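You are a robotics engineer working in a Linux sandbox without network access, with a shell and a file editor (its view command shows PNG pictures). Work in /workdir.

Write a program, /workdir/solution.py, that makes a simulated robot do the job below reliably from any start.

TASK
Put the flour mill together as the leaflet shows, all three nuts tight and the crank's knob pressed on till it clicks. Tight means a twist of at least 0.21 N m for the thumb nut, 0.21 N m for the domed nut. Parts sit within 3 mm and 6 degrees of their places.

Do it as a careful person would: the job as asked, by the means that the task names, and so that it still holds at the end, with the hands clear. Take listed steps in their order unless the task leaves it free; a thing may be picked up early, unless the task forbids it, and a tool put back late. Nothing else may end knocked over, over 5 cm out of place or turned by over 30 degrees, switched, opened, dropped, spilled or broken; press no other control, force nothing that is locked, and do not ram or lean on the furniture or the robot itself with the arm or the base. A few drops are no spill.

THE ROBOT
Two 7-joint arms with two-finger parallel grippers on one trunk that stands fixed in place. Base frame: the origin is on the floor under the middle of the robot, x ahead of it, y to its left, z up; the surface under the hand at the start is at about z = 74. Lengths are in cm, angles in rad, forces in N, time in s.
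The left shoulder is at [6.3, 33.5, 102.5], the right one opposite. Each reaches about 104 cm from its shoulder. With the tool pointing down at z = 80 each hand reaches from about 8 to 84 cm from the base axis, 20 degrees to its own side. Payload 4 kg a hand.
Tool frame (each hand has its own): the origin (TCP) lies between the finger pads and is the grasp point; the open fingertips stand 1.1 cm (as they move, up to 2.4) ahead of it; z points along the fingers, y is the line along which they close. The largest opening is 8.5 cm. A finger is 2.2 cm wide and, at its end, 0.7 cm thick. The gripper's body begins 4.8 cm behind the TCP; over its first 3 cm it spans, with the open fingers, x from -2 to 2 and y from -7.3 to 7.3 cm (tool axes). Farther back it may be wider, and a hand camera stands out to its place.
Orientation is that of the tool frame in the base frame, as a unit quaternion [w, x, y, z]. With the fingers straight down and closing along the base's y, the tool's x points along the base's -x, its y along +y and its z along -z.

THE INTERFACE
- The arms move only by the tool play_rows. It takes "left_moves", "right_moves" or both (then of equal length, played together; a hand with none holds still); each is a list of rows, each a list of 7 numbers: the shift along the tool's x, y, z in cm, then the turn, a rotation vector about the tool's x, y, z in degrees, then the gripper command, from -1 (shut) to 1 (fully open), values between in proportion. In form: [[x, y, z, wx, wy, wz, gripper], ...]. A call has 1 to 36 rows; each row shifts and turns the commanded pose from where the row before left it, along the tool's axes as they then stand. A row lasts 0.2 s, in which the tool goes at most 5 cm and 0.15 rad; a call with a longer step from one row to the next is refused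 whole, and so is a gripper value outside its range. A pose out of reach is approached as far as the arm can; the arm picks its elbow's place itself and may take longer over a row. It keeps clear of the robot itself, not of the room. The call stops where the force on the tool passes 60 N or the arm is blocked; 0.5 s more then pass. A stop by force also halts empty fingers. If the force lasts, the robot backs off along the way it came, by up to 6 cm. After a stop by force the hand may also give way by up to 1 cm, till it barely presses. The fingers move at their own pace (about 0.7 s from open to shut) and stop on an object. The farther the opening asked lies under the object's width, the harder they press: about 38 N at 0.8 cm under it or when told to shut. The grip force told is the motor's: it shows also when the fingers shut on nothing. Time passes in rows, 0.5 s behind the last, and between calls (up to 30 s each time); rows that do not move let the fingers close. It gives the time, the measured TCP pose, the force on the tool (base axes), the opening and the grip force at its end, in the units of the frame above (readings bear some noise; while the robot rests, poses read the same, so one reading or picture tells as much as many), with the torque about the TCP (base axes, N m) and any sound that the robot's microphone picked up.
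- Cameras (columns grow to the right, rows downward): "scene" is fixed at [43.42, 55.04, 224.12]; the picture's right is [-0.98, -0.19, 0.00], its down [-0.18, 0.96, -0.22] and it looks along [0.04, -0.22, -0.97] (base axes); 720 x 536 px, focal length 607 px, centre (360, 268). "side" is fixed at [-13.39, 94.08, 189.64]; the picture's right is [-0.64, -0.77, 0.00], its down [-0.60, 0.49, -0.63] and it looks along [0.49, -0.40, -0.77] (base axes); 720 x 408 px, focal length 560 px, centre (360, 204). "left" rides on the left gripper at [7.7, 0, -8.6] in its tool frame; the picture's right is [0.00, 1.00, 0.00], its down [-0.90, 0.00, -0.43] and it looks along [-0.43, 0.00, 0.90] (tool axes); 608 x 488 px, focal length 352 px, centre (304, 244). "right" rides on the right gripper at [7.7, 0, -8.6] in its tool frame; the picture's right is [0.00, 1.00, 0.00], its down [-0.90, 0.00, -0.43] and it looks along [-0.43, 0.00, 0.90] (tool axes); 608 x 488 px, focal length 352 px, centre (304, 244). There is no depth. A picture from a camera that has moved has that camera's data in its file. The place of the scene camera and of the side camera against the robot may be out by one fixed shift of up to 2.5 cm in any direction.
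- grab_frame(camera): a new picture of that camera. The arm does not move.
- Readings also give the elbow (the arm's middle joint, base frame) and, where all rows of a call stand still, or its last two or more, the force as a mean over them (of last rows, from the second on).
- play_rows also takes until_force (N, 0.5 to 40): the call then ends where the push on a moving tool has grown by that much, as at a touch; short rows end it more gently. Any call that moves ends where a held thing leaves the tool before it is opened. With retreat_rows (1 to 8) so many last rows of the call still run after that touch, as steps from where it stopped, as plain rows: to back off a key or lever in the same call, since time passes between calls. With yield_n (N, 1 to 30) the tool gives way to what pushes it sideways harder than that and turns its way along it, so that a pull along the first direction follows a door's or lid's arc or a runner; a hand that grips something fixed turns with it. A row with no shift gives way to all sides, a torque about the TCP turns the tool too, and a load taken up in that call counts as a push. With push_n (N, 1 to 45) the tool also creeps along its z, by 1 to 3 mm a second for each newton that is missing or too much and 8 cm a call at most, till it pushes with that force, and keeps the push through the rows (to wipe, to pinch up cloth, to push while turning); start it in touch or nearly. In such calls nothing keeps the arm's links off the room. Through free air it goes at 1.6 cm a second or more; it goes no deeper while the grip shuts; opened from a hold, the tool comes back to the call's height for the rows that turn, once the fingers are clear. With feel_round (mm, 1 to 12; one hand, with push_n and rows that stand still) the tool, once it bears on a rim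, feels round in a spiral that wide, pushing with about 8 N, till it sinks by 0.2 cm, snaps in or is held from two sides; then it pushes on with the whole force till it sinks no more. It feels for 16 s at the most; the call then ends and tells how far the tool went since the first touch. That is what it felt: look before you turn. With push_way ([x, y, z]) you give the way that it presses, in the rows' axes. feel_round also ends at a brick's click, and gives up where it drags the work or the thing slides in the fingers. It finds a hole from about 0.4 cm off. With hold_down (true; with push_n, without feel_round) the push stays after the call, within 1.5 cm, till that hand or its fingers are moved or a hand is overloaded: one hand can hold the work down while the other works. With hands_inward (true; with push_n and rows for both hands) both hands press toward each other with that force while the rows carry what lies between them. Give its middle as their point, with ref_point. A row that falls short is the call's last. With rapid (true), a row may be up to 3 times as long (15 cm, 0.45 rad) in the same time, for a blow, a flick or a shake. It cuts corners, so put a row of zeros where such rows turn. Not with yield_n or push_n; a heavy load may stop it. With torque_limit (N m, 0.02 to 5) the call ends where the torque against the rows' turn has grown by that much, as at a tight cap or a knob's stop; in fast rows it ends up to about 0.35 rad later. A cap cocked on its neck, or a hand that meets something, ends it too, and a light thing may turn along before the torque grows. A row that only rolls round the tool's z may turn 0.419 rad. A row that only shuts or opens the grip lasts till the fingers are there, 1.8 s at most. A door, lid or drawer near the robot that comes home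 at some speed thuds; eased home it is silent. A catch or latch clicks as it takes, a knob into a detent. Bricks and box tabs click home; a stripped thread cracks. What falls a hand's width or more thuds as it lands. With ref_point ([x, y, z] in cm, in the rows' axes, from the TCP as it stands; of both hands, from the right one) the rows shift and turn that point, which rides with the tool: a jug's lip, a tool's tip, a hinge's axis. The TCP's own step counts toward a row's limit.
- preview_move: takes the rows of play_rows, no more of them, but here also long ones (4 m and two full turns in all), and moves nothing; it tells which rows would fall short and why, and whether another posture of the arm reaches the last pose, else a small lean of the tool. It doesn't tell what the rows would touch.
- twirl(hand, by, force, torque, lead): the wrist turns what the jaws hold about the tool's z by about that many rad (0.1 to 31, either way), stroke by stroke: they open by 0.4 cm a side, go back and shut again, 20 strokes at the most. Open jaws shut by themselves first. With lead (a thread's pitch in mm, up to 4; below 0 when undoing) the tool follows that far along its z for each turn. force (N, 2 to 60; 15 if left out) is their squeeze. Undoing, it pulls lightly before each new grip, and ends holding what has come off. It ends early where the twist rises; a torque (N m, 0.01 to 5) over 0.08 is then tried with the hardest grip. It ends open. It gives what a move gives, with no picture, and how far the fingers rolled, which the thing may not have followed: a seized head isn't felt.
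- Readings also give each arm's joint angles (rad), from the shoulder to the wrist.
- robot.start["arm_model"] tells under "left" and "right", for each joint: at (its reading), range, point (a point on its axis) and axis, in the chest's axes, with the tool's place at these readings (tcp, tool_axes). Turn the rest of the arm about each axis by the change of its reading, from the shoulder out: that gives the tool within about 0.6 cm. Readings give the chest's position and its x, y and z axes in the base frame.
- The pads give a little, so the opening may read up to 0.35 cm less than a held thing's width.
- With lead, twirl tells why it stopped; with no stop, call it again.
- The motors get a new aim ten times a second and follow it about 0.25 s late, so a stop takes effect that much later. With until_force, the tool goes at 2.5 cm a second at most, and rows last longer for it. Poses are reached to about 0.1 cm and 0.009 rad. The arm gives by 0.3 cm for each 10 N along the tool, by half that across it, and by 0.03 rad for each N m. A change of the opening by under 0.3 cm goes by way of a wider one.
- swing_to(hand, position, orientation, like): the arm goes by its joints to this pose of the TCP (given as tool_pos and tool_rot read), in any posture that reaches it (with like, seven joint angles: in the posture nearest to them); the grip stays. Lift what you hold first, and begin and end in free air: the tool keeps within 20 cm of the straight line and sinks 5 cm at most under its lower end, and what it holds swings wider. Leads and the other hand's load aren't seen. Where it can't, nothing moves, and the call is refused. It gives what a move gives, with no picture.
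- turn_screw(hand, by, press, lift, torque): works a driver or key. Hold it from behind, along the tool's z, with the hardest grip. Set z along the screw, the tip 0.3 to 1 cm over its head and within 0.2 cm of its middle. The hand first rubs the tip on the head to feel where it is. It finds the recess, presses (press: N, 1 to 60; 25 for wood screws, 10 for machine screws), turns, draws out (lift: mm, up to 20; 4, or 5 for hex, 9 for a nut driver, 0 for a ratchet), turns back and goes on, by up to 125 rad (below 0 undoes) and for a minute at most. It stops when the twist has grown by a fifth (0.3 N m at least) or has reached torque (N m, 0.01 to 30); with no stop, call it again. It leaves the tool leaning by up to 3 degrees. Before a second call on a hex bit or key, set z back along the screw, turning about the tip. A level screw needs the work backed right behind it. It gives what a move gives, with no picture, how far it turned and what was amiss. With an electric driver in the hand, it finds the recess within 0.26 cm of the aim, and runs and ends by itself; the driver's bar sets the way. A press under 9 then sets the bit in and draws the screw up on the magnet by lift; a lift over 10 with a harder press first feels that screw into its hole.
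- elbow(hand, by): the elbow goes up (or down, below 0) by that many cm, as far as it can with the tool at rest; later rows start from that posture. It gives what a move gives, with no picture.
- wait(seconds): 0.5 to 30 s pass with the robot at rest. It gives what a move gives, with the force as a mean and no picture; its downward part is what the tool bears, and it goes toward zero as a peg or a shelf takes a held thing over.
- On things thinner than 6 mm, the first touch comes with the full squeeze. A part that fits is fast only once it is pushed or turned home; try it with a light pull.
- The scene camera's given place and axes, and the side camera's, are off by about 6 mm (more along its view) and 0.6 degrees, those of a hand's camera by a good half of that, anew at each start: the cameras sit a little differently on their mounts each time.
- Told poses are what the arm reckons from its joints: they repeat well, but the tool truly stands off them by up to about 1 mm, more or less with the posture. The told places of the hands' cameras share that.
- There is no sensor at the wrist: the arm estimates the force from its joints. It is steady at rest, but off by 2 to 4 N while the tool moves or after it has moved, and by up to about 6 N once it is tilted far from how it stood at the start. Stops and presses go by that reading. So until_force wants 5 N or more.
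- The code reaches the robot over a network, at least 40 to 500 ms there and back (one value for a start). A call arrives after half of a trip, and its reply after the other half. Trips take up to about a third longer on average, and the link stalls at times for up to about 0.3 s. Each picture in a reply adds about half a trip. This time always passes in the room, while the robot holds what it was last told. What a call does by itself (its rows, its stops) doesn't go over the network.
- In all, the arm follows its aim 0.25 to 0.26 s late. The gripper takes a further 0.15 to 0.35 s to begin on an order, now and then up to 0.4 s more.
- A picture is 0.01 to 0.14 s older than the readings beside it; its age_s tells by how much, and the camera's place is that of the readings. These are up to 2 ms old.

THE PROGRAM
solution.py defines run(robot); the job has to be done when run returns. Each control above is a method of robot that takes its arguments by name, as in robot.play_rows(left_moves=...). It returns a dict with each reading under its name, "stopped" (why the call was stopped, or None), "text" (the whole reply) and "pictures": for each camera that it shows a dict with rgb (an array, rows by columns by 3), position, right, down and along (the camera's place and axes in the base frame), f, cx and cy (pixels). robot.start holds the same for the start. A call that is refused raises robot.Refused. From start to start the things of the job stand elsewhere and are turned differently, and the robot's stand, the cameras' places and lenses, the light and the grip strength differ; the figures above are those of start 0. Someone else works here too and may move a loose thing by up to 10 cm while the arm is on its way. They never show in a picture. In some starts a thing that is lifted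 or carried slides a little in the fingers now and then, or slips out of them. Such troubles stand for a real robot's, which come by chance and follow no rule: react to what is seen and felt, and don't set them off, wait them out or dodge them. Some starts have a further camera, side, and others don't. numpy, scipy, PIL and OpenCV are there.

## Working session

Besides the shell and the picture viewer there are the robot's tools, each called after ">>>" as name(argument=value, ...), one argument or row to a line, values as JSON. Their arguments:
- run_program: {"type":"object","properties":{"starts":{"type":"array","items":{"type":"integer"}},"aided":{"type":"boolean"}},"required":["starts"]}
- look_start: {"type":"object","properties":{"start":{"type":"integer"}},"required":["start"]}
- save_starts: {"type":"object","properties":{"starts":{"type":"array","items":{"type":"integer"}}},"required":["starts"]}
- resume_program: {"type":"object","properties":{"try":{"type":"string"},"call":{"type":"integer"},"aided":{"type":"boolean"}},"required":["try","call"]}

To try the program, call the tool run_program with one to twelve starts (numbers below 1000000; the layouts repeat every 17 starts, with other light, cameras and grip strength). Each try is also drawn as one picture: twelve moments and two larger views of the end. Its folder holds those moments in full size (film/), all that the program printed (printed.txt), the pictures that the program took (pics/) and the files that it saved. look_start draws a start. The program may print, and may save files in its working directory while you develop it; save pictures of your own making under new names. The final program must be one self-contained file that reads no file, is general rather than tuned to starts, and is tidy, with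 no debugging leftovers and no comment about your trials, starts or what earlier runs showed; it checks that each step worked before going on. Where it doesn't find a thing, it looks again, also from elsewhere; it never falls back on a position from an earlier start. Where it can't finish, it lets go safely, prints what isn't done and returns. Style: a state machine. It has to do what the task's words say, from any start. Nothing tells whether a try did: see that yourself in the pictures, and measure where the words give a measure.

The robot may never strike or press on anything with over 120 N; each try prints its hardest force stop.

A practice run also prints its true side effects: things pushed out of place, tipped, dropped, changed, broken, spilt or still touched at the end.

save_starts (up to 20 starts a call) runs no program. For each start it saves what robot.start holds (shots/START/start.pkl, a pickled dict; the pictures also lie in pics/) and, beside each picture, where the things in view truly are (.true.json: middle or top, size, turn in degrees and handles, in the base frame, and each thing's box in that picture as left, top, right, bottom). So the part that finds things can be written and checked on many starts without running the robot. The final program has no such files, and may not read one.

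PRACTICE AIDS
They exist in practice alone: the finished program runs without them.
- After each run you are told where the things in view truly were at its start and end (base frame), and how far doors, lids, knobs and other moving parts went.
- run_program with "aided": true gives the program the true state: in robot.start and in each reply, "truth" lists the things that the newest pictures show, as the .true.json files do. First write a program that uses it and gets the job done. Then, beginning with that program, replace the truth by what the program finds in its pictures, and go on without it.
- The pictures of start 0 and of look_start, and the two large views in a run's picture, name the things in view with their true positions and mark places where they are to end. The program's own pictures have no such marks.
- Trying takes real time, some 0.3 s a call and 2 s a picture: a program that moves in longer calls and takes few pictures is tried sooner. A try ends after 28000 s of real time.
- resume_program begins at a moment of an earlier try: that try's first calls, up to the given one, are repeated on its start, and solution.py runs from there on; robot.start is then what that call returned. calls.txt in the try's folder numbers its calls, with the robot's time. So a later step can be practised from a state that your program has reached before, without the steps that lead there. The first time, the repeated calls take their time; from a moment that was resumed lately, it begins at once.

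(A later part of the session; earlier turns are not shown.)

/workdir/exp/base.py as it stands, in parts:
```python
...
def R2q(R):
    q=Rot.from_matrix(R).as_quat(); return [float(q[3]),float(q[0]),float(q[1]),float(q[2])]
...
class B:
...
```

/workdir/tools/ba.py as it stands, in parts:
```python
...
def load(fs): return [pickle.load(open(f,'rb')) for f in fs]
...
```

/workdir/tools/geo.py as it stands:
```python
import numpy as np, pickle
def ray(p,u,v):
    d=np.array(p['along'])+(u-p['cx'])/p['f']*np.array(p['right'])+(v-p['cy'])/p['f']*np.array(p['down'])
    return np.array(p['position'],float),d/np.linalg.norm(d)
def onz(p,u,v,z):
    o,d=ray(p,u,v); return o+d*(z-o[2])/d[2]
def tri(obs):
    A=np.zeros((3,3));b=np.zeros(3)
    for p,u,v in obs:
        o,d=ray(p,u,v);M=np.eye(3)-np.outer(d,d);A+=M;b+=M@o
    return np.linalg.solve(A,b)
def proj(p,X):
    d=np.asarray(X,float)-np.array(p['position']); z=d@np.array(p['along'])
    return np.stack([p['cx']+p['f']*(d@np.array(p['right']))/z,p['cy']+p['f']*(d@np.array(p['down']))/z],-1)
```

```bash
cd /workdir; mkdir -p src
cat > src/10_geometry.py <<'E'


# ---------------------------------------------------------------- poses and solids

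def shift(x=0.0, y=0.0, z=0.0):
    pose = np.eye(4)
    pose[:3, 3] = x, y, z
    return pose


def twist(rotation_vector):
    pose = np.eye(4)
    pose[:3, :3] = cv2.Rodrigues(np.array(rotation_vector, float))[0]
    return pose


def turn(axis, degrees):
    return twist(np.eye(3)['xyz'.index(axis)] * np.radians(degrees))


def inverse(pose):
    result = np.eye(4)
    result[:3, :3] = pose[:3, :3].T
    result[:3, 3] = -pose[:3, :3].T @ pose[:3, 3]
    return result


def moved(pose, points):
    """The points carried by a pose, or by each of a stack of poses."""
    return np.asarray(points) @ np.swapaxes(pose[..., :3, :3], -1, -2) + (
        pose[:3, 3] if pose.ndim == 2 else pose[..., None, :3, 3])


def placed(pose, position):
    """The pose with its origin put at a position."""
    result = pose.copy()
    result[:3, 3] = position
    return result


def unit(vectors):
    vectors = np.asarray(vectors, float)
    return vectors / (np.linalg.norm(vectors, axis=-1, keepdims=True) + 1e-12)


def rotation_between(first, second):
    """The rotation vector from one pose to another, in the axes of the first."""
    return Rotation.from_matrix(first[:3, :3].T @ second[:3, :3]).as_rotvec()


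def distance(first, second):
    return float(np.linalg.norm(first[:3, 3] - second[:3, 3]))


def angle(first, second):
    """Degrees between two directions."""
    return float(np.degrees(np.arccos(np.clip(unit(first) @ unit(second), -1, 1))))


def heading(pose):
    """Degrees by which a nearly upright pose is turned about the vertical."""
    return float(np.degrees(np.arctan2(pose[1, 0] - pose[0, 1], pose[0, 0] + pose[1, 1])))


def wrapped(degrees, period=360.0):
    return (degrees + period / 2) % period - period / 2


def blend(first, second, share):
    position = first[:3, 3] + share * (second[:3, 3] - first[:3, 3])
    return placed(first @ twist(share * rotation_between(first, second)), position)


UP = np.array([0.0, 0.0, 1.0])


def aim(yaw, lean):
    """A tool pointing down and leant toward the heading yaw, its camera on top."""
    return turn('z', yaw) @ turn('x', 180) @ turn('y', lean)


class Solid:
    """A box, or a cylinder along z, given by its pose and half sizes."""

    def __init__(self, pose, half, is_round=False):
        self.pose, self.half, self.is_round = pose, np.array(half, float), is_round

    def at(self, pose):
        return Solid(pose @ self.pose, self.half, self.is_round)

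    def gap(self, points):
        """Signed distances from points to the surface."""
        x, y, z = np.moveaxis((points - self.pose[:3, 3]) @ self.pose[:3, :3], -1, 0)
        over = [np.abs(z) - self.half[2]]
        if self.is_round:
            over.append(np.hypot(x, y) - self.half[0])
        else:
            over += [np.abs(x) - self.half[0], np.abs(y) - self.half[1]]
        over = np.array(over)
        return np.sqrt((np.maximum(over, 0) ** 2).sum(0)) + np.minimum(over.max(0), 0)

    def hides(self, points, eye, grow=0.0):
        """Which of the points lie behind this solid as seen from the eye."""
        start = (points - self.pose[:3, 3]) @ self.pose[:3, :3]
        ray = (eye - points) @ self.pose[:3, :3] + 1e-9
        half = self.half + grow
        one, other = (-half - start) / ray, (half - start) / ray
        enter, leave = np.minimum(one, other), np.maximum(one, other)
        if self.is_round:
            square = (ray[:, :2] ** 2).sum(1)
            middle = -(start[:, :2] * ray[:, :2]).sum(1) / square
            spread = middle ** 2 - ((start[:, :2] ** 2).sum(1) - half[0] ** 2) / square
            spread = np.sign(spread) * np.sqrt(np.abs(spread))
            enter[:, :2], leave[:, :2] = (middle - spread)[:, None], (middle + spread)[:, None]
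        return np.maximum(enter.max(1), 0) < np.minimum(leave.min(1), 1)


def box(x0, x1, y0, y1, z0, z1):
    low, high = np.array([x0, y0, z0], float), np.array([x1, y1, z1], float)
    return Solid(shift(*(low + high) / 2), np.abs(high - low) / 2)


def post(radius, z0, z1, x=0.0, y=0.0):
    return Solid(shift(x, y, (z0 + z1) / 2), [radius, radius, (z1 - z0) / 2], True)


def clearance(solids, points, radii=0.0, enough=6.0):
    """The least gap, at most `enough`, between the solids and each set of balls."""
    flat = points.reshape(-1, 3)
    reach = enough + np.max(radii)
    low, high = flat.min(0) - reach, flat.max(0) + reach
    least = np.full(points.shape[:-2], float(enough))
    for solid in solids:
        extent, centre = np.abs(solid.pose[:3, :3]) @ solid.half, solid.pose[:3, 3]
        if np.all(centre + extent > low) and np.all(centre - extent < high):
            least = np.minimum(least, (solid.gap(points) - radii).min(-1))
    return least
E
cat > src/20_chain.py <<'E'


# ---------------------------------------------------------------- arm kinematics

class Chain:
    """The joints of one arm: where its links are, and which postures reach a pose."""

    SWIVELS = np.radians(np.arange(-70, 71, 10))

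    def __init__(self, model, chest):
        self.low, self.high = np.array(model['range']).T
        self.axes, self.points = unit(model['axis']), np.array(model['point']) + chest
        self.rest = shift(*(np.array(model['tcp']) + chest))
        self.rest[:3, :3] = Rotation.from_matrix(np.array(model['tool_axes']).T).as_matrix()
        axes, points, tool = self.links(-np.array([model['at']]))
        self.axes, self.points, self.rest = axes[0], points[0], tool[0]
        self.signs = np.sign(self.axes.sum(1))
        self.shoulder = np.r_[self.points[0, :2], self.points[1, 2]]
        self.lengths = np.diff(np.r_[self.points[1::2, 2], self.rest[2, 3]])

    def links(self, postures):
        """Joint axes, joint points and tool poses for a stack of postures."""
        frame = np.tile(np.eye(4), (len(postures), 1, 1))
        step, axes, points = frame.copy(), [], []
        for axis, point, angles in zip(self.axes, self.points, postures.T):
            axes.append(frame[:, :3, :3] @ axis)
            points.append(frame[:, :3, :3] @ point + frame[:, :3, 3])
            step[:, :3, :3] = Rotation.from_rotvec(np.outer(angles, axis)).as_matrix()
            step[:, :3, 3] = point - step[:, :3, :3] @ point
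            frame = frame @ step
        return np.stack(axes, 1), np.stack(points, 1), frame @ self.rest

    def postures(self, poses):
        """Rough postures, [pose, choice, joint], over elbow swivels and both wrist flips."""
        upper, fore, hand = self.lengths
        line = poses[:, :3, 3] - hand * poses[:, :3, 2] - self.shoulder
        span = np.linalg.norm(line, axis=1)
        bend = np.arccos(np.clip((span ** 2 - upper ** 2 - fore ** 2) / (2 * upper * fore), -1, 1))
        rise = np.arctan2(fore * np.sin(bend), upper + fore * np.cos(bend))
        along, count = unit(line), len(self.SWIVELS)
        side = unit(np.cross(UP, along))
        hinge = (np.cos(self.SWIVELS)[:, None] * side[:, None]
                 + np.sin(self.SWIVELS)[:, None] * np.cross(along, side)[:, None]).reshape(-1, 3)
        along, bend, rise = (np.repeat(value, count, 0) for value in (along, bend, rise))
        plane = np.stack([np.cross(hinge, along), hinge, along], -1)
        upper_arm = plane @ Rotation.from_rotvec(np.outer(-rise, [0, 1, 0])).as_matrix()
        forearm = plane @ Rotation.from_rotvec(np.outer(bend - rise, [0, 1, 0])).as_matrix()
        wrist = np.swapaxes(forearm, 1, 2) @ np.repeat(poses[:, :3, :3], count, 0) @ self.rest[:3, :3].T

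        def roll_pitch_roll(matrix, flip):
            return [np.arctan2(flip * matrix[:, 1, 2], flip * matrix[:, 0, 2]),
                    flip * np.arccos(np.clip(matrix[:, 2, 2], -1, 1)),
                    np.arctan2(flip * matrix[:, 2, 1], -flip * matrix[:, 2, 0])]

        flips = [np.stack(roll_pitch_roll(upper_arm, 1) + [bend] + roll_pitch_roll(wrist, flip), -1)
                 for flip in (1, -1)]
        return np.concatenate([each.reshape(len(poses), count, 7) for each in flips], 1) * self.signs

    def polished(self, posture, pose):
        """The exact posture next to a rough one."""
        for _ in range(6):
            axes, points, tool = (value[0] for value in self.links(posture[None]))
            jacobian = np.c_[np.cross(axes, tool[:3, 3] - points), 30 * axes].T
            error = np.r_[pose[:3, 3] - tool[:3, 3], 30 * tool[:3, :3] @ rotation_between(tool, pose)]
            posture = posture + jacobian.T @ np.linalg.solve(jacobian @ jacobian.T + 0.1 * np.eye(6), error)
        return posture

    def strain(self, postures):
        """How awkward postures are; infinite near a joint's end or a stretched elbow."""
        room = np.minimum(postures - self.low, self.high - postures)
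        room[..., 3] = np.minimum(room[..., 3] + 0.07, postures[..., 3] - 0.3)
        cost = (np.maximum(0.55 - room, 0) ** 2).sum(-1) * 12
        cost += 0.6 * postures[..., 2] ** 2 + 4 * np.maximum(0.4 - np.abs(postures[..., 5]), 0)
        cost += 3 * np.maximum(0.3 - postures[..., 1], 0)
        return np.where(room.min(-1) > 0.14, cost, np.inf)

    def balls(self, postures):
        """Centres of balls of radius ARM_RADIUS along the links, and the tool poses."""
        _, points, tool = self.links(postures)
        shares = np.linspace(0.2, 1, 5)[:, None]
        centres = [points[:, None, a] + shares * (points[:, None, b] - points[:, None, a])
                   for a, b in ((1, 3), (3, 5), (5, 6))]
        return np.concatenate(centres, 1), tool
E
cat > src/00_head.py <<'E'
"""Assembles the flour mill in the order of its leaflet.

Lengths are in cm, forces in N, and angles in degrees except for joints and rotation vectors.
Poses are 4 x 4 matrices in the robot's base frame.
"""
import itertools
from enum import Enum, auto

import cv2
import numpy as np
from scipy.spatial.transform import Rotation
E
cat > exp/e3.py <<'E'
def run(robot):
    np.set_printoptions(suppress=True,precision=3,linewidth=160)
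    b=B(robot); h='right'
    ch=Chain(robot.start['arm_model'][h],np.array(robot.start['chest position']))
    print(ch.axes,ch.points,ch.rest,ch.lengths)
    def rep(tag,T):
        p,R=b.pose(h); print(tag,b.last['time_s'],p-T[:3,3],np.degrees(Rot.from_matrix(R@T[:3,:3].T).as_rotvec()).round(2),b.last[h+'_ft_force'],b.last[h+'_moment'],b.last['stopped'])
    def rows(r,**k): b.last=robot.play_rows(right_moves=r,**k)
    for T in [shift(50,-15,103)@aim(0,0),shift(50,-15,103)@aim(10,50),shift(50,-14,90)@aim(-30,0)]:
        Q=ch.postures(T[None])[0]; q0=Q[ch.strain(Q).argmin()]; q=ch.polished(q0,T); print(q0,q)
        b.last=robot.swing_to(hand=h,position=T[:3,3].tolist(),orientation=R2q(T[:3,:3]),like=q.tolist()); print(b.last[h+'_joint angles']-q); rep('swing',T)
        for i in range(2): b.last=robot.wait(seconds=0.5); rep('wait',T)
        for i in range(2): rows([[0,0,0,0,0,0,1]]); rep('zero',T)
        rows([[0,0,2,0,0,0,1]]*2); T=T@shift(z=4); rep('down4',T)
        b.last=robot.wait(seconds=0.5); rep('wait',T)
        for i in range(2): rows([[0,0,0,0,0,0,1]]); rep('zero',T)
        for d in (.05,.05,.05,-.05,-.05,-.05): rows([[d,0,0,0,0,0,1]]); T=T@shift(x=d); rep(f'x{d}',T)
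    rows([[0,0,0,0,0,0,-1]]); rep('shut',T)
    rows([[0,0,0.5,0,0,0,-1]]*24,until_force=6); rep('touch',T); print(b.last['text'])
    for i in range(2): b.last=robot.wait(seconds=0.5); rep('wait',T)
    for i in range(2): rows([[0,0,0,0,0,0,-1]]); rep('zero',T)
    for i in range(3): rows([[0,0,.2,0,0,0,-1]]); rep('z.2',T)
    for i in range(2): rows([[0,0,0,0,0,0,-1]]); rep('zero',T)
    for i in range(6): rows([[0,0,-.2,0,0,0,-1]]); rep('z-.2',T)
    rows([[0,0,0.1,0,0,0,-1]]*24,until_force=5); rep('touch',T)
    rows([[0,0,0,0,0,0,-1]]*5,push_n=10); rep('push',T); print(b.last['text'][-400:])
    b.last=robot.wait(seconds=0.5); rep('wait',T)
    rows([[0,0,-1,0,0,0,-1]]); rep('up1',T)
    for w in (1,2,3,4,5,6,7,8): rows([[0,0,0,0,0,0,w/4.25-1]]); print(w,b.last[h+'_gripper_width'],b.last['time_s'])
E
cat src/00* src/10* src/20* exp/base.py exp/e3.py > solution.py
```

```text
(no output)
```

>>> run_program(
  starts=[0],
  aided=true,
)

```text
start 0: the program ran to its end; ended at 95 s after 74 calls; force stops 0; side effects: none; picture: runs/004_start0/film.png
truly, at the start (base frame, cm): flour drawer middle [58.6, 39.7, 76.9], turned -90.0 degrees; flour drawer middle [58.6, 48.9, 76.9], turned -90.0 degrees; bronze bearing middle [45.0, 13.2, 76.4], turned 59.0 degrees; spindle middle [61.0, 5.3, 84.8], turned -90.0 degrees; lower millstone middle [51.3, 67.0, 75.9], turned 48.0 degrees; feed worm middle [44.7, 68.9, 75.5], turned 130.0 degrees; upper millstone middle [62.1, 65.2, 76.0], turned 32.0 degrees; stone case middle [44.5, 51.5, 77.9], turned -90.0 degrees; hopper middle [44.5, 40.5, 78.7], turned -90.0 degrees; black pillar middle [61.0, -2.0, 81.1], turned -90.0 degrees; black pillar middle [61.0, -8.8, 81.1], turned -90.0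 degrees; bridge bar middle [41.7, -5.5, 76.5], turned -90.0 degrees; white bush middle [63.7, -19.0, 76.7], turned -157.0 degrees; crank middle [48.2, 0.6, 77.8], turned -90.0 degrees; thumb nut middle [50.9, -25.2, 74.7], turned 114.0 degrees; thumb nut middle [38.4, 16.1, 75.9], turned 0.0 degrees
truly, at the end (base frame, cm): flour drawer middle [58.6, 39.7, 76.9], turned -90.0 degrees; flour drawer middle [58.6, 48.9, 76.9], turned -90.0 degrees; bronze bearing middle [45.0, 13.2, 76.4], turned 59.0 degrees; spindle middle [61.0, 5.3, 84.8], turned -90.0 degrees; lower millstone middle [51.3, 67.0, 75.9], turned 48.0 degrees; feed worm middle [44.7, 68.9, 75.5], turned 130.0 degrees; upper millstone middle [62.1, 65.2, 76.0], turned 32.0 degrees; stone case middle [44.5, 51.5, 77.9], turned -90.0 degrees; hopper middle [44.5, 40.5, 78.7], turned -90.0 degrees; black pillar middle [61.0, -2.0, 81.1], turned -90.0 degrees; black pillar middle [61.0, -8.8, 81.1], turned -90.0 degrees; bridge bar middle [41.7, -5.5, 76.5], turned -90.0 degrees; white bush middle [63.7, -19.0, 76.7], turned -157.0 degrees; crank middle [48.2, 0.6, 77.8], turned -90.0 degrees; thumb nut middle [50.9, -25.2, 74.7], turned 114.0 degrees; thumb nut middle [38.4, 16.1, 75.9], turned 0.0 degrees
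hand): the force on the tool changed by as much as was asked; the commanded pose now lies on the row's line, as far along as the tool got
wait 66.8 [ 0.    0.01 -8.42] [0.17 0.19 0.09] [-4.5, -2.4, 2.7] [0.38, -0.63, 0.1] None
wait 67.9 [-0.01  0.01 -8.42] [0.17 0.19 0.09] [-4.2, -2.2, 2.9] [0.35, -0.59, 0.12] None
zero 68.7 [-0.01  0.01 -8.42] [0.17 0.19 0.09] [-4.1, -2.1, 2.8] [0.33, -0.56, 0.11] None
zero 69.6 [-0.01  0.01 -8.42] [0.17 0.19 0.09] [-4.1, -2.2, 2.6] [0.33, -0.57, 0.1] None
z.2 70.4 [-0.01  0.01 -8.42] [0.03 0.11 0.09] [-5.1, -3.2, 6.0] [0.37, -0.53, 0.13] None
z.2 71.2 [-0.01  0.01 -8.42] [0.03 0.11 0.09] [-6.0, -3.8, 9.7] [0.36, -0.48, 0.12] None
z.2 72.1 [-0.01  0.01 -8.43] [0.03 0.11 0.09] [-7.4, -4.4, 14.2] [0.35, -0.5, 0.13] None
zero 72.9 [-0.01  0.02 -8.43] [0.03 0.11 0.09] [-7.6, -4.5, 14.1] [0.37, -0.52, 0.13] None
zero 73.7 [-0.01  0.02 -8.43] [0.03 0.11 0.09] [-7.4, -4.4, 13.9] [0.35, -0.49, 0.13] None
z-.2 74.6 [-0.01  0.02 -8.42] [0.03 0.11 0.09] [-6.1, -3.9, 9.8] [0.38, -0.48, 0.12] None
z-.2 75.4 [ 0.    0.02 -8.42] [0.03 0.11 0.09] [-4.8, -4.1, 5.5] [0.51, -0.49, 0.12] None
z-.2 76.2 [-0.01  0.01 -8.42] [0.06 0.22 0.09] [-2.8, -3.3, 1.4] [0.52, -0.36, 0.15] None
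z-.2 77.1 [-0.02  0.05 -8.21] [0.17 0.19 0.09] [-4.0, -3.2, 1.0] [0.48, -0.53, 0.0] None
z-.2 77.9 [ 0.01  0.04 -8.  ] [0.17 0.19 0.09] [-3.0, -2.4, 1.5] [0.38, -0.38, -0.03] None
z-.2 78.7 [-0.01  0.04 -7.83] [0.17 0.19 0.09] [-3.2, -3.8, 2.8] [0.58, -0.41, -0.01] None
touch 81.5 [ 0.    0.03 -8.42] [0.06 0.22 0.09] [-2.4, -2.3, 2.7] [0.36, -0.25, 0.13] stopped in row 10 (right hand): the force on the tool changed by as much as was asked; the commanded pose now lies on the row's line, as far along as the tool got
push 83.1 [ 0.    0.03 -8.42] [0.03 0.11 0.09] [-4.1, -3.9, 10.8] [0.37, -0.15, 0.14] None
right_mean force: [-3.97, -3.67, 9.58]
right_moment: [0.37, -0.15, 0.14]
right_gripper_width: 0.0
right_grip_force: 27.7
right_joint angles: [0.408, 0.749, 0.007, 1.73, -0.01, 0.665, -0.918]
right_elbow: [32.52, -22.11, 133.28]
right joints allow a turn about the tool's z of: [2.967, -4.887]
chest position: [-0.03, 0.0, 102.48]
chest axes: [[1.0, 0.0, 0.0002], [0.0, 1.0, 0.0], [-0.0002, 0.0, 1.0]]
wait 84.2 [ 0.    0.04 -8.42] [0.03 0.11 0.09] [-4.0, -3.8, 10.9] [0.37, -0.14, 0.14] None
up1 85.0 [-0.02  0.   -7.78] [0.03 0.11 0.09] [-3.1, -2.0, 2.6] [0.27, -0.4, -0.01] None
1 0.99 86.3
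2 2.0 87.5
3 2.99 88.7
4 4.0 90.0
5 4.99 91.0
6 6.01 92.2
7 7.0 93.5
8 8.01 94.7
```

```bash
cd /workdir; grep -v "^left_\|^chest" $(ls -d runs/* | tail -1)/printed.txt
```

```text
[[ 0.  0.  1.]
 [-0.  1.  0.]
 [-0. -0. -1.]
 [-0.  1. -0.]
 [-0. -0. -1.]
 [ 0.  1. -0.]
 [-0. -0. -1.]] [[  5.99  -33.     89.64 ]
 [  5.996 -33.538 102.48 ]
 [  5.992 -34.172 123.52 ]
 [  5.994 -33.54  144.55 ]
 [  5.992 -32.895 165.396]
 [  5.986 -32.885 175.989]
 [  5.994 -32.864 192.739]] [[ -1.      0.      0.      5.995]
 [ -0.     -1.      0.    -32.862]
 [  0.      0.      1.    206.939]
 [  0.      0.      0.      1.   ]] [42.07  31.438 30.95 ]
[ 0.388  0.414 -0.     1.383  0.     1.345 -0.388] [ 0.386  0.414  0.     1.384 -0.     1.344 -0.385]
[ 0.015  0.     0.024  0.    -0.01  -0.     0.008]
swing 8.6 [ 0.    0.02 -0.03] [0. 0. 0.] [-3.8, -1.6, 2.7] [0.2, -0.38, 0.03] None
wait 9.8 [ 0.    0.03 -0.03] [0. 0. 0.] [-3.7, -1.6, 2.1] [0.2, -0.39, 0.01] None
wait 10.9 [ 0.    0.03 -0.03] [0. 0. 0.] [-3.9, -2.4, 2.0] [0.33, -0.43, 0.02] None
zero 11.7 [ 0.    0.03 -0.03] [0. 0. 0.] [-4.0, -2.5, 2.0] [0.36, -0.45, 0.02] None
zero 12.6 [ 0.    0.03 -0.03] [0. 0. 0.] [-4.4, -2.3, 2.1] [0.32, -0.51, 0.04] None
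down4 13.6 [-0.01  0.   -0.06] [ 0.    0.11 -0.  ] [-2.8, -1.7, 4.7] [0.17, -0.3, 0.14] None
wait 14.7 [0.   0.01 0.02] [0. 0. 0.] [-1.6, -1.1, 2.5] [0.07, -0.09, 0.1] None
zero 15.6 [0.   0.01 0.01] [0. 0. 0.] [-1.6, -1.0, 2.4] [0.04, -0.1, 0.1] None
zero 16.4 [0.   0.01 0.01] [0. 0. 0.] [-1.4, -1.0, 1.4] [0.04, -0.06, 0.11] None
x0.05 17.2 [-0.05  0.01  0.01] [0. 0. 0.] [-1.3, -0.6, 1.4] [-0.01, -0.05, 0.1] None
x0.05 18.1 [-0.02  0.03  0.  ] [0. 0. 0.] [-1.7, -1.5, 1.8] [0.05, -0.15, 0.09] None
x0.05 18.9 [-0.07  0.03  0.  ] [0. 0. 0.] [-2.0, -1.6, 1.5] [0.09, -0.21, 0.09] None
x-0.05 19.7 [-0.02  0.03  0.01] [0. 0. 0.] [-2.1, -1.8, 2.0] [0.1, -0.23, 0.09] None
x-0.05 20.6 [0.03 0.03 0.  ] [0. 0. 0.] [-2.4, -2.2, 2.2] [0.15, -0.27, 0.09] None
x-0.05 21.4 [0.   0.01 0.03] [0. 0. 0.] [-2.4, -1.9, 4.1] [0.22, -0.26, 0.0] None
[ 0.592  0.049 -0.     2.28   1.617  0.316 -1.897] [ 0.589  0.049  0.002  2.279  1.618  0.313 -1.895]
[ 0.057 -0.004  0.059 -0.003 -0.033 -0.002  0.036]
swing 27.5 [ 0.   -0.04  0.06] [-0.25  0.09  0.02] [-1.8, 0.6, 3.3] [-0.16, -0.03, -0.23] None
wait 28.6 [ 0.01 -0.04  0.04] [-0.25  0.09  0.02] [-2.2, 0.9, 4.1] [-0.2, 0.04, -0.25] None
wait 29.7 [ 0.01 -0.05  0.04] [-0.25  0.09  0.02] [-2.1, 1.2, 4.4] [-0.24, 0.09, -0.28] None
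zero 30.6 [ 0.01 -0.04  0.04] [-0.25  0.09  0.02] [-2.3, 1.1, 4.5] [-0.24, 0.1, -0.28] None
zero 31.4 [ 0.01 -0.04  0.04] [-0.25  0.09  0.02] [-2.2, 1.0, 4.3] [-0.22, 0.08, -0.25] None
down4 32.4 [-0.008  0.038 -0.089] [-0.21  0.25 -0.09] [-2.3, 0.5, 4.1] [-0.31, 0.11, -0.22] None
wait 33.5 [-0.018  0.028 -0.059] [-0.25  0.09  0.02] [-1.7, 0.6, 3.9] [-0.35, 0.18, -0.25] None
zero 34.4 [-0.018  0.028 -0.059] [-0.25  0.09  0.02] [-1.5, 0.5, 3.8] [-0.36, 0.19, -0.23] None
zero 35.2 [-0.008  0.028 -0.059] [-0.25  0.09  0.02] [-1.4, 0.8, 3.3] [-0.36, 0.14, -0.28] None
x0.05 36.1 [0.001 0.062 0.083] [-0.25  0.09  0.02] [-3.0, -0.3, 2.0] [-0.19, -0.11, -0.27] None
x0.05 36.9 [-0.031  0.027 -0.005] [-0.25  0.09  0.02] [-3.5, -1.0, 3.1] [-0.11, -0.05, -0.21] None
x0.05 37.7 [-0.063  0.021 -0.034] [-0.25  0.09  0.02] [-3.3, -1.1, 3.5] [-0.1, 0.01, -0.18] None
x-0.05 38.6 [-0.031  0.027  0.005] [-0.25  0.09  0.02] [-3.3, -1.2, 3.7] [-0.1, 0.02, -0.18] None
x-0.05 39.4 [0.001 0.032 0.043] [-0.25  0.09  0.02] [-3.1, -1.5, 3.8] [-0.09, 0.05, -0.16] None
x-0.05 40.2 [-0.048  0.028 -0.039] [-0.25  0.09  0.02] [-1.9, -1.0, 4.6] [-0.15, 0.18, -0.2] None
[ 0.408  0.545 -0.     1.616  0.     0.98  -0.931] [ 0.405  0.545  0.     1.616 -0.     0.98  -0.928]
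[-0.004  0.001 -0.002 -0.002 -0.002  0.004  0.003]
swing 46.7 [-0.01 -0.05 -0.02] [ 0.06  0.22 -0.02] [-3.8, -1.7, 2.3] [0.17, -0.55, -0.01] None
wait 47.8 [-0.01 -0.04 -0.03] [0.06 0.22 0.09] [-3.7, -1.9, 2.4] [0.21, -0.54, -0.03] None
wait 49.0 [-0.01 -0.04 -0.03] [0.06 0.22 0.09] [-3.3, -2.1, 2.9] [0.23, -0.5, -0.03] None
zero 49.8 [-0.02 -0.04 -0.03] [0.06 0.22 0.09] [-3.5, -1.9, 3.3] [0.2, -0.52, -0.04] None
zero 50.6 [-0.02 -0.04 -0.03] [0.06 0.22 0.09] [-3.9, -2.1, 3.1] [0.22, -0.55, -0.04] None
down4 51.6 [-0.01 -0.01  0.03] [0.06 0.22 0.09] [-3.7, -1.3, 1.4] [0.24, -0.48, -0.1] None
wait 52.8 [-0.01 -0.02  0.02] [0.06 0.22 0.09] [-3.3, -0.6, 2.0] [0.14, -0.44, -0.11] None
zero 53.6 [-0.02 -0.02  0.02] [0.06 0.22 0.09] [-3.3, -0.7, 1.8] [0.16, -0.44, -0.12] None
zero 54.5 [-0.02 -0.02  0.02] [0.06 0.22 0.09] [-3.3, -1.0, 1.6] [0.2, -0.45, -0.11] None
x0.05 55.3 [-0.063  0.005  0.02 ] [0.06 0.22 0.09] [-3.7, -0.8, 1.5] [0.19, -0.49, -0.11] None
x0.05 56.1 [0.013 0.06  0.03 ] [0.06 0.22 0.09] [-2.9, -0.1, 1.2] [0.09, -0.38, -0.1] None
x0.05 57.0 [-0.02  -0.035 -0.01 ] [0.06 0.22 0.09] [-2.8, -0.3, 1.3] [0.12, -0.36, -0.11] None
x-0.05 57.8 [ 0.023 -0.05   0.   ] [0.17 0.19 0.09] [-3.1, -0.4, 1.5] [0.13, -0.4, -0.11] None
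x-0.05 58.6 [0.037 0.045 0.02 ] [0.06 0.22 0.09] [-2.6, -2.3, 2.7] [0.39, -0.31, -0.15] None
x-0.05 59.5 [-0.03  0.01  0.01] [0.06 0.22 0.09] [-4.4, -1.9, 1.6] [0.39, -0.61, -0.15] None
shut 61.3 [-0.03  0.01  0.02] [0.17 0.19 0.09] [-4.6, -1.1, 1.2] [0.24, -0.66, -0.17] None
touch 65.7 [-0.04  0.   -8.42] [0.06 0.22 0.09] [-5.0, -1.5, 2.6] [0.19, -0.58, 0.08] stopped in row 19 (right hand): the force on the tool changed by as much as was asked; the commanded pose now lies on the row's line, as far along as the tool got
time_s: 65.7
right_tool_pos: [49.96, -14.0, 77.58]
right_tool_rot: [0.0, 0.966, -0.258, -0.002]
right_ft_force: [-5.0, -1.5, 2.6]
right_moment: [0.19, -0.58, 0.08]
right_gripper_width: 0.0
right_grip_force: 28.1
right_joint angles: [0.408, 0.749, 0.005, 1.73, -0.009, 0.667, -0.92]
right_elbow: [32.51, -22.1, 133.29]
right joints allow a turn about the tool's z of: [2.967, -4.887]
stopped in row 19 (right hand): the force on the tool changed by as much as was asked; the commanded pose now lies on the row's line, as far along as the tool got
wait 66.8 [ 0.    0.01 -8.42] [0.17 0.19 0.09] [-4.5, -2.4, 2.7] [0.38, -0.63, 0.1] None
wait 67.9 [-0.01  0.01 -8.42] [0.17 0.19 0.09] [-4.2, -2.2, 2.9] [0.35, -0.59, 0.12] None
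zero 68.7 [-0.01  0.01 -8.42] [0.17 0.19 0.09] [-4.1, -2.1, 2.8] [0.33, -0.56, 0.11] None
zero 69.6 [-0.01  0.01 -8.42] [0.17 0.19 0.09] [-4.1, -2.2, 2.6] [0.33, -0.57, 0.1] None
z.2 70.4 [-0.01  0.01 -8.42] [0.03 0.11 0.09] [-5.1, -3.2, 6.0] [0.37, -0.53, 0.13] None
z.2 71.2 [-0.01  0.01 -8.42] [0.03 0.11 0.09] [-6.0, -3.8, 9.7] [0.36, -0.48, 0.12] None
z.2 72.1 [-0.01  0.01 -8.43] [0.03 0.11 0.09] [-7.4, -4.4, 14.2] [0.35, -0.5, 0.13] None
zero 72.9 [-0.01  0.02 -8.43] [0.03 0.11 0.09] [-7.6, -4.5, 14.1] [0.37, -0.52, 0.13] None
zero 73.7 [-0.01  0.02 -8.43] [0.03 0.11 0.09] [-7.4, -4.4, 13.9] [0.35, -0.49, 0.13] None
z-.2 74.6 [-0.01  0.02 -8.42] [0.03 0.11 0.09] [-6.1, -3.9, 9.8] [0.38, -0.48, 0.12] None
z-.2 75.4 [ 0.    0.02 -8.42] [0.03 0.11 0.09] [-4.8, -4.1, 5.5] [0.51, -0.49, 0.12] None
z-.2 76.2 [-0.01  0.01 -8.42] [0.06 0.22 0.09] [-2.8, -3.3, 1.4] [0.52, -0.36, 0.15] None
z-.2 77.1 [-0.02  0.05 -8.21] [0.17 0.19 0.09] [-4.0, -3.2, 1.0] [0.48, -0.53, 0.0] None
z-.2 77.9 [ 0.01  0.04 -8.  ] [0.17 0.19 0.09] [-3.0, -2.4, 1.5] [0.38, -0.38, -0.03] None
z-.2 78.7 [-0.01  0.04 -7.83] [0.17 0.19 0.09] [-3.2, -3.8, 2.8] [0.58, -0.41, -0.01] None
touch 81.5 [ 0.    0.03 -8.42] [0.06 0.22 0.09] [-2.4, -2.3, 2.7] [0.36, -0.25, 0.13] stopped in row 10 (right hand): the force on the tool changed by as much as was asked; the commanded pose now lies on the row's line, as far along as the tool got
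push 83.1 [ 0.    0.03 -8.42] [0.03 0.11 0.09] [-4.1, -3.9, 10.8] [0.37, -0.15, 0.14] None
right_mean force: [-3.97, -3.67, 9.58]
right_moment: [0.37, -0.15, 0.14]
right_gripper_width: 0.0
right_grip_force: 27.7
right_joint angles: [0.408, 0.749, 0.007, 1.73, -0.01, 0.665, -0.918]
right_elbow: [32.52, -22.11, 133.28]
right joints allow a turn about the tool's z of: [2.967, -4.887]
wait 84.2 [ 0.    0.04 -8.42] [0.03 0.11 0.09] [-4.0, -3.8, 10.9] [0.37, -0.14, 0.14] None
up1 85.0 [-0.02  0.   -7.78] [0.03 0.11 0.09] [-3.1, -2.0, 2.6] [0.27, -0.4, -0.01] None
1 0.99 86.3
2 2.0 87.5
3 2.99 88.7
4 4.0 90.0
5 4.99 91.0
6 6.01 92.2
7 7.0 93.5
8 8.01 94.7
```

```bash
cd /workdir
python3 - <<'E'
import sys; sys.path.insert(0,'tools')
from geo import *
from scipy.spatial.transform import Rotation as Rot
np.set_printoptions(suppress=True,precision=2,linewidth=160)
cal=pickle.load(open('runs/003_start0/cal.p','rb')); cal['l'][2]=.68
def L(n,h=None,off=(61,5.3,0)):
    p=pickle.load(open(f'runs/003_start0/{n}.pkl','rb')); x=cal[h or n[0]]
    R=np.stack([p['right'],p['down'],p['along']],1); p['position']=p['position']+R@x[:3]-off; R=R@Rot.from_rotvec(x[3:]).as_matrix()
    p['right'],p['down'],p['along']=R.T; return p
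tl={n:(L('l_'+n),600*(i%3),480*(i//3),1.2,54,20) for i,n in enumerate('worm0,worm1,case0,hopper1,drawer1,hopper2,base0,base1,base2'.split(','))}
tl.update({n:(L('r_'+n),600*(i%3),510*(i//3),1.5,104,60) for i,n in enumerate('bearing1,nut0,crank0,crank1,bush0,sp0,sp1,pil,knob'.split(','))})
def o(n,X,Y):
    p,a,b,s,c,d=tl[n]; return p,(X-a)/s+c,(Y-b)/s+d
T=lambda *a:tri([o(*a[i:i+3]) for i in range(0,len(a),3)]); Z=lambda n,X,Y,z:onz(*o(n,X,Y),z)
def onx(p,u,v,x,ax=0):
    c,d=ray(p,u,v); return c+d*(x-c[ax])/d[ax]
X_=lambda n,X,Y,x:onx(*o(n,X,Y),x)
h=T('base2',1491,1192,'base0',333,1218,'base1',945,1334);print('hole',h); z=h[2]
print('top',[Z('base2',*a,z) for a in [(1403,1057),(1582,1058),(1579,1328),(1401,1327),(1478,1192),(1505,1192)]])
print('rod',T('base2',1490,1293,'base0',231,1220),T('base2',1491,1090,'base0',436,1220),T('base2',1484,1352,'base0',203,1425))
c=T('base1',755,1176,'bearing1',303,126);print('bodycorner',c,T('base1',793,1176,'bearing1',261,126),T('base1',917,1177,'bearing1',121,125),T('base1',991,1178,'bearing1',38,124))
print('floor',[Z('base1',*a,c[2]) for a in [(793,1176),(917,1177),(991,1178),(1114,1178),(1158,1180),(737,1137),(1181,1141)]])
print('plate',T('base1',737,1238,'bearing1',316,67),Z('bearing1',313,182,75.2))
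print('block',T('sp1',353,1164,'pil',863,1425),T('sp1',445,1164,'pil',863,1497),T('sp1',353,1164,'pil',936,1425),T('sp1',445,1164,'pil',936,1497),Z('sp1',356,1140,75.2),Z('sp1',438,1140,75.2))
print('spindle',[X_('sp1',*a,0) for a in[(398,1198),(378,1198),(418,1198),(396,1262),(421,1262),(424,1452),(454,1452),(436,1483),(459,1483),(443,1526),(462,1526)]])
print('pegs',T('bush0',1083,694,'pil',901,1097),Z('pil',1010,1103,75.2),Z('pil',901,1103,75.2),'corner',Z('bush0',905,816,75.2),Z('nut0',900,202,75.2),Z('worm1',938,300,75.2),Z('nut0',900,142,74))
print('crank rests',[Z('crank1',*a,76) for a in[(193,842),(224,842),(193,744),(377,842),(408,842)]],Z('crank0',1431,115,76),Z('crank0',1464,115,76))
print('crank',T('crank1',143,776,'crank0',1658,267),T('crank1',478,747,'crank0',1321,299),[Z('crank1',*a,77.2) for a in[(101,778),(129,763),(159,763),(127,790),(145,738),(145,817),(180,751),(180,804),(428,755),(428,801),(490,779)]])
print('drawer',T('drawer1',713,796,'hopper1',89,559),[Z('drawer1',*a,78.7) for a in[(713,796),(850,796),(713,784),(719,780),(727,780),(724,598),(735,574),(846,574),(846,584),(856,597)]],[Z('drawer1',*a,76.9) for a in[(767,838),(809,838),(767,815),(778,810),(800,810)]])
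print('leaflet',Z('drawer1',987,563,74),Z('base2',1588,1017,74),Z('base2',1796,1017,74))
print('knob',[Z('knob',*a,75.2) for a in[(1497,1212),(1561,1210),(1498,1240),(1563,1238),(1488,1282),(1579,1278),(1489,1313),(1581,1310),(1506,1337),(1566,1334),(1535,1346)]])
g=L('g0','r',(45,22,110)); print('hand',[onx(g,*a,0,1)[[0,2]] for a in[(292,301),(310,301),(286,250),(318,250),(286,215),(271,200),(336,198),(255,213),(255,180),(270,213),(359,203),(380,214),(389,193),(372,184),(376,170),(376,150),(367,138),(268,150),(335,120)]])
E
```

```text
hole [-2.62 17.16 82.22]
top [array([-9.16, 27.12, 82.22]), array([ 4.03, 27.16, 82.22]), array([ 3.99,  7.23, 82.22]), array([-9.18,  7.2 , 82.22]), array([-3.56, 17.23, 82.22]), array([-1.57, 17.24, 82.22])]
rod [-2.62  9.68 82.44] [-2.67 24.76 82.28] [-2.54  9.68 96.67]
bodycorner [-9.65  7.75 76.86] [-9.62  9.52 76.81] [-9.65 15.37 76.83] [-9.63 18.85 76.83]
floor [array([-9.66,  9.55, 76.86]), array([-9.69, 15.37, 76.86]), array([-9.67, 18.83, 76.86]), array([-9.78, 24.52, 76.86]), array([-9.66, 26.63, 76.86]), array([-12.31,   7.81,  76.86]), array([-12.35,  26.14,  76.86])]
plate [-9.19  7.33 79.89] [-11.37   7.28  75.2 ]
block [ 2.42 -1.15 71.49] [ 2.57  4.61 71.05] [-2.2  -2.39 77.36] [-2.22  2.18 77.3 ] [-2.21 -2.22 75.2 ] [-2.22  2.17 75.2 ]
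spindle [array([ 0.  ,  0.1 , 77.31]), array([ 0.  , -0.98, 77.31]), array([ 0.  ,  1.18, 77.31]), array([ 0.  , -0.55, 82.06]), array([ 0.  ,  0.67, 82.06]), array([ 0.  , -0.59, 91.67]), array([ 0.  ,  0.51, 91.66]), array([ 0.  , -0.34, 92.81]), array([ 0.  ,  0.48, 92.81]), array([ 0.  , -0.33, 94.27]), array([ 0.  ,  0.31, 94.27])]
pegs [  0.01 -21.81  76.31] [ -6.7  -21.83  75.2 ] [  0.03 -21.8   75.2 ] corner [  4.56 -26.82  75.2 ] [-24.47  10.94  75.2 ] [-15.35  61.15  75.2 ] [-26.05  10.93  74.  ]
crank rests [array([-14.56,  -1.44,  76.  ]), array([-14.55,  -2.42,  76.  ]), array([-11.17,  -1.2 ,  76.  ]), array([-14.54,  -7.27,  76.  ]), array([-14.54,  -8.25,  76.  ])] [-17.12  -6.73  76.  ] [-17.12  -5.78  76.  ]
crank [-12.41   0.34  76.21] [-11.97 -10.19  77.66] [array([-12.85,   1.27,  77.2 ]), array([-12.35,   0.47,  77.2 ]), array([-12.35,  -0.46,  77.2 ]), array([-13.23,   0.43,  77.2 ]), array([-11.5 ,   0.06,  77.2 ]), array([-14.09,  -0.2 ,  77.2 ]), array([-11.94,  -1.08,  77.2 ]), array([-13.68,  -1.21,  77.2 ]), array([-12.05,  -8.81,  77.2 ]), array([-13.56,  -8.69,  77.2 ]), array([-12.84, -10.64,  77.2 ])]
drawer [-6.37 46.41 78.72] [array([-6.36, 46.38, 78.7 ]), array([-6.3 , 40.73, 78.7 ]), array([-5.87, 46.41, 78.7 ]), array([-5.7 , 46.17, 78.7 ]), array([-5.7 , 45.83, 78.7 ]), array([ 2.08, 46.3 , 78.7 ]), array([ 3.15, 45.87, 78.7 ]), array([ 3.21, 41.1 , 78.7 ]), array([ 2.77, 41.09, 78.7 ]), array([ 2.2 , 40.65, 78.7 ])] [array([-8.29, 44.64, 76.9 ]), array([-8.27, 42.75, 76.9 ]), array([-7.26, 44.68, 76.9 ]), array([-7.03, 44.19, 76.9 ]), array([-7.02, 43.19, 76.9 ])]
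leaflet [ 6.33 34.01 74.  ] [ 6.13 34.25 74.  ] [25.51 34.42 74.  ]
knob [array([16.73, -8.2 , 75.2 ]), array([ 16.8 , -10.31,  75.2 ]), array([15.8 , -8.24, 75.2 ]), array([ 15.87, -10.37,  75.2 ]), array([14.41, -7.92, 75.2 ]), array([ 14.56, -10.89,  75.2 ]), array([13.4 , -7.96, 75.2 ]), array([ 13.51, -10.94,  75.2 ]), array([12.63, -8.51, 75.2 ]), array([ 12.73, -10.45,  75.2 ]), array([12.34, -9.45, 75.2 ])]
hand [array([-1.35, -4.4 ]), array([ 1.05, -4.37]), array([-2.04,  3.2 ]), array([1.93, 3.23]), array([-1.98,  7.82]), array([-3.69,  9.67]), array([3.84, 9.97]), array([-5.63,  8.04]), array([-5.42, 12.02]), array([-3.86,  8.06]), array([6.55, 9.39]), array([9.13, 8.05]), array([ 9.9 , 10.62]), array([ 7.85, 11.67]), array([ 8.15, 13.27]), array([ 7.94, 15.47]), array([ 6.86, 16.72]), array([-3.83, 15.37]), array([ 3.34, 18.53])]
```

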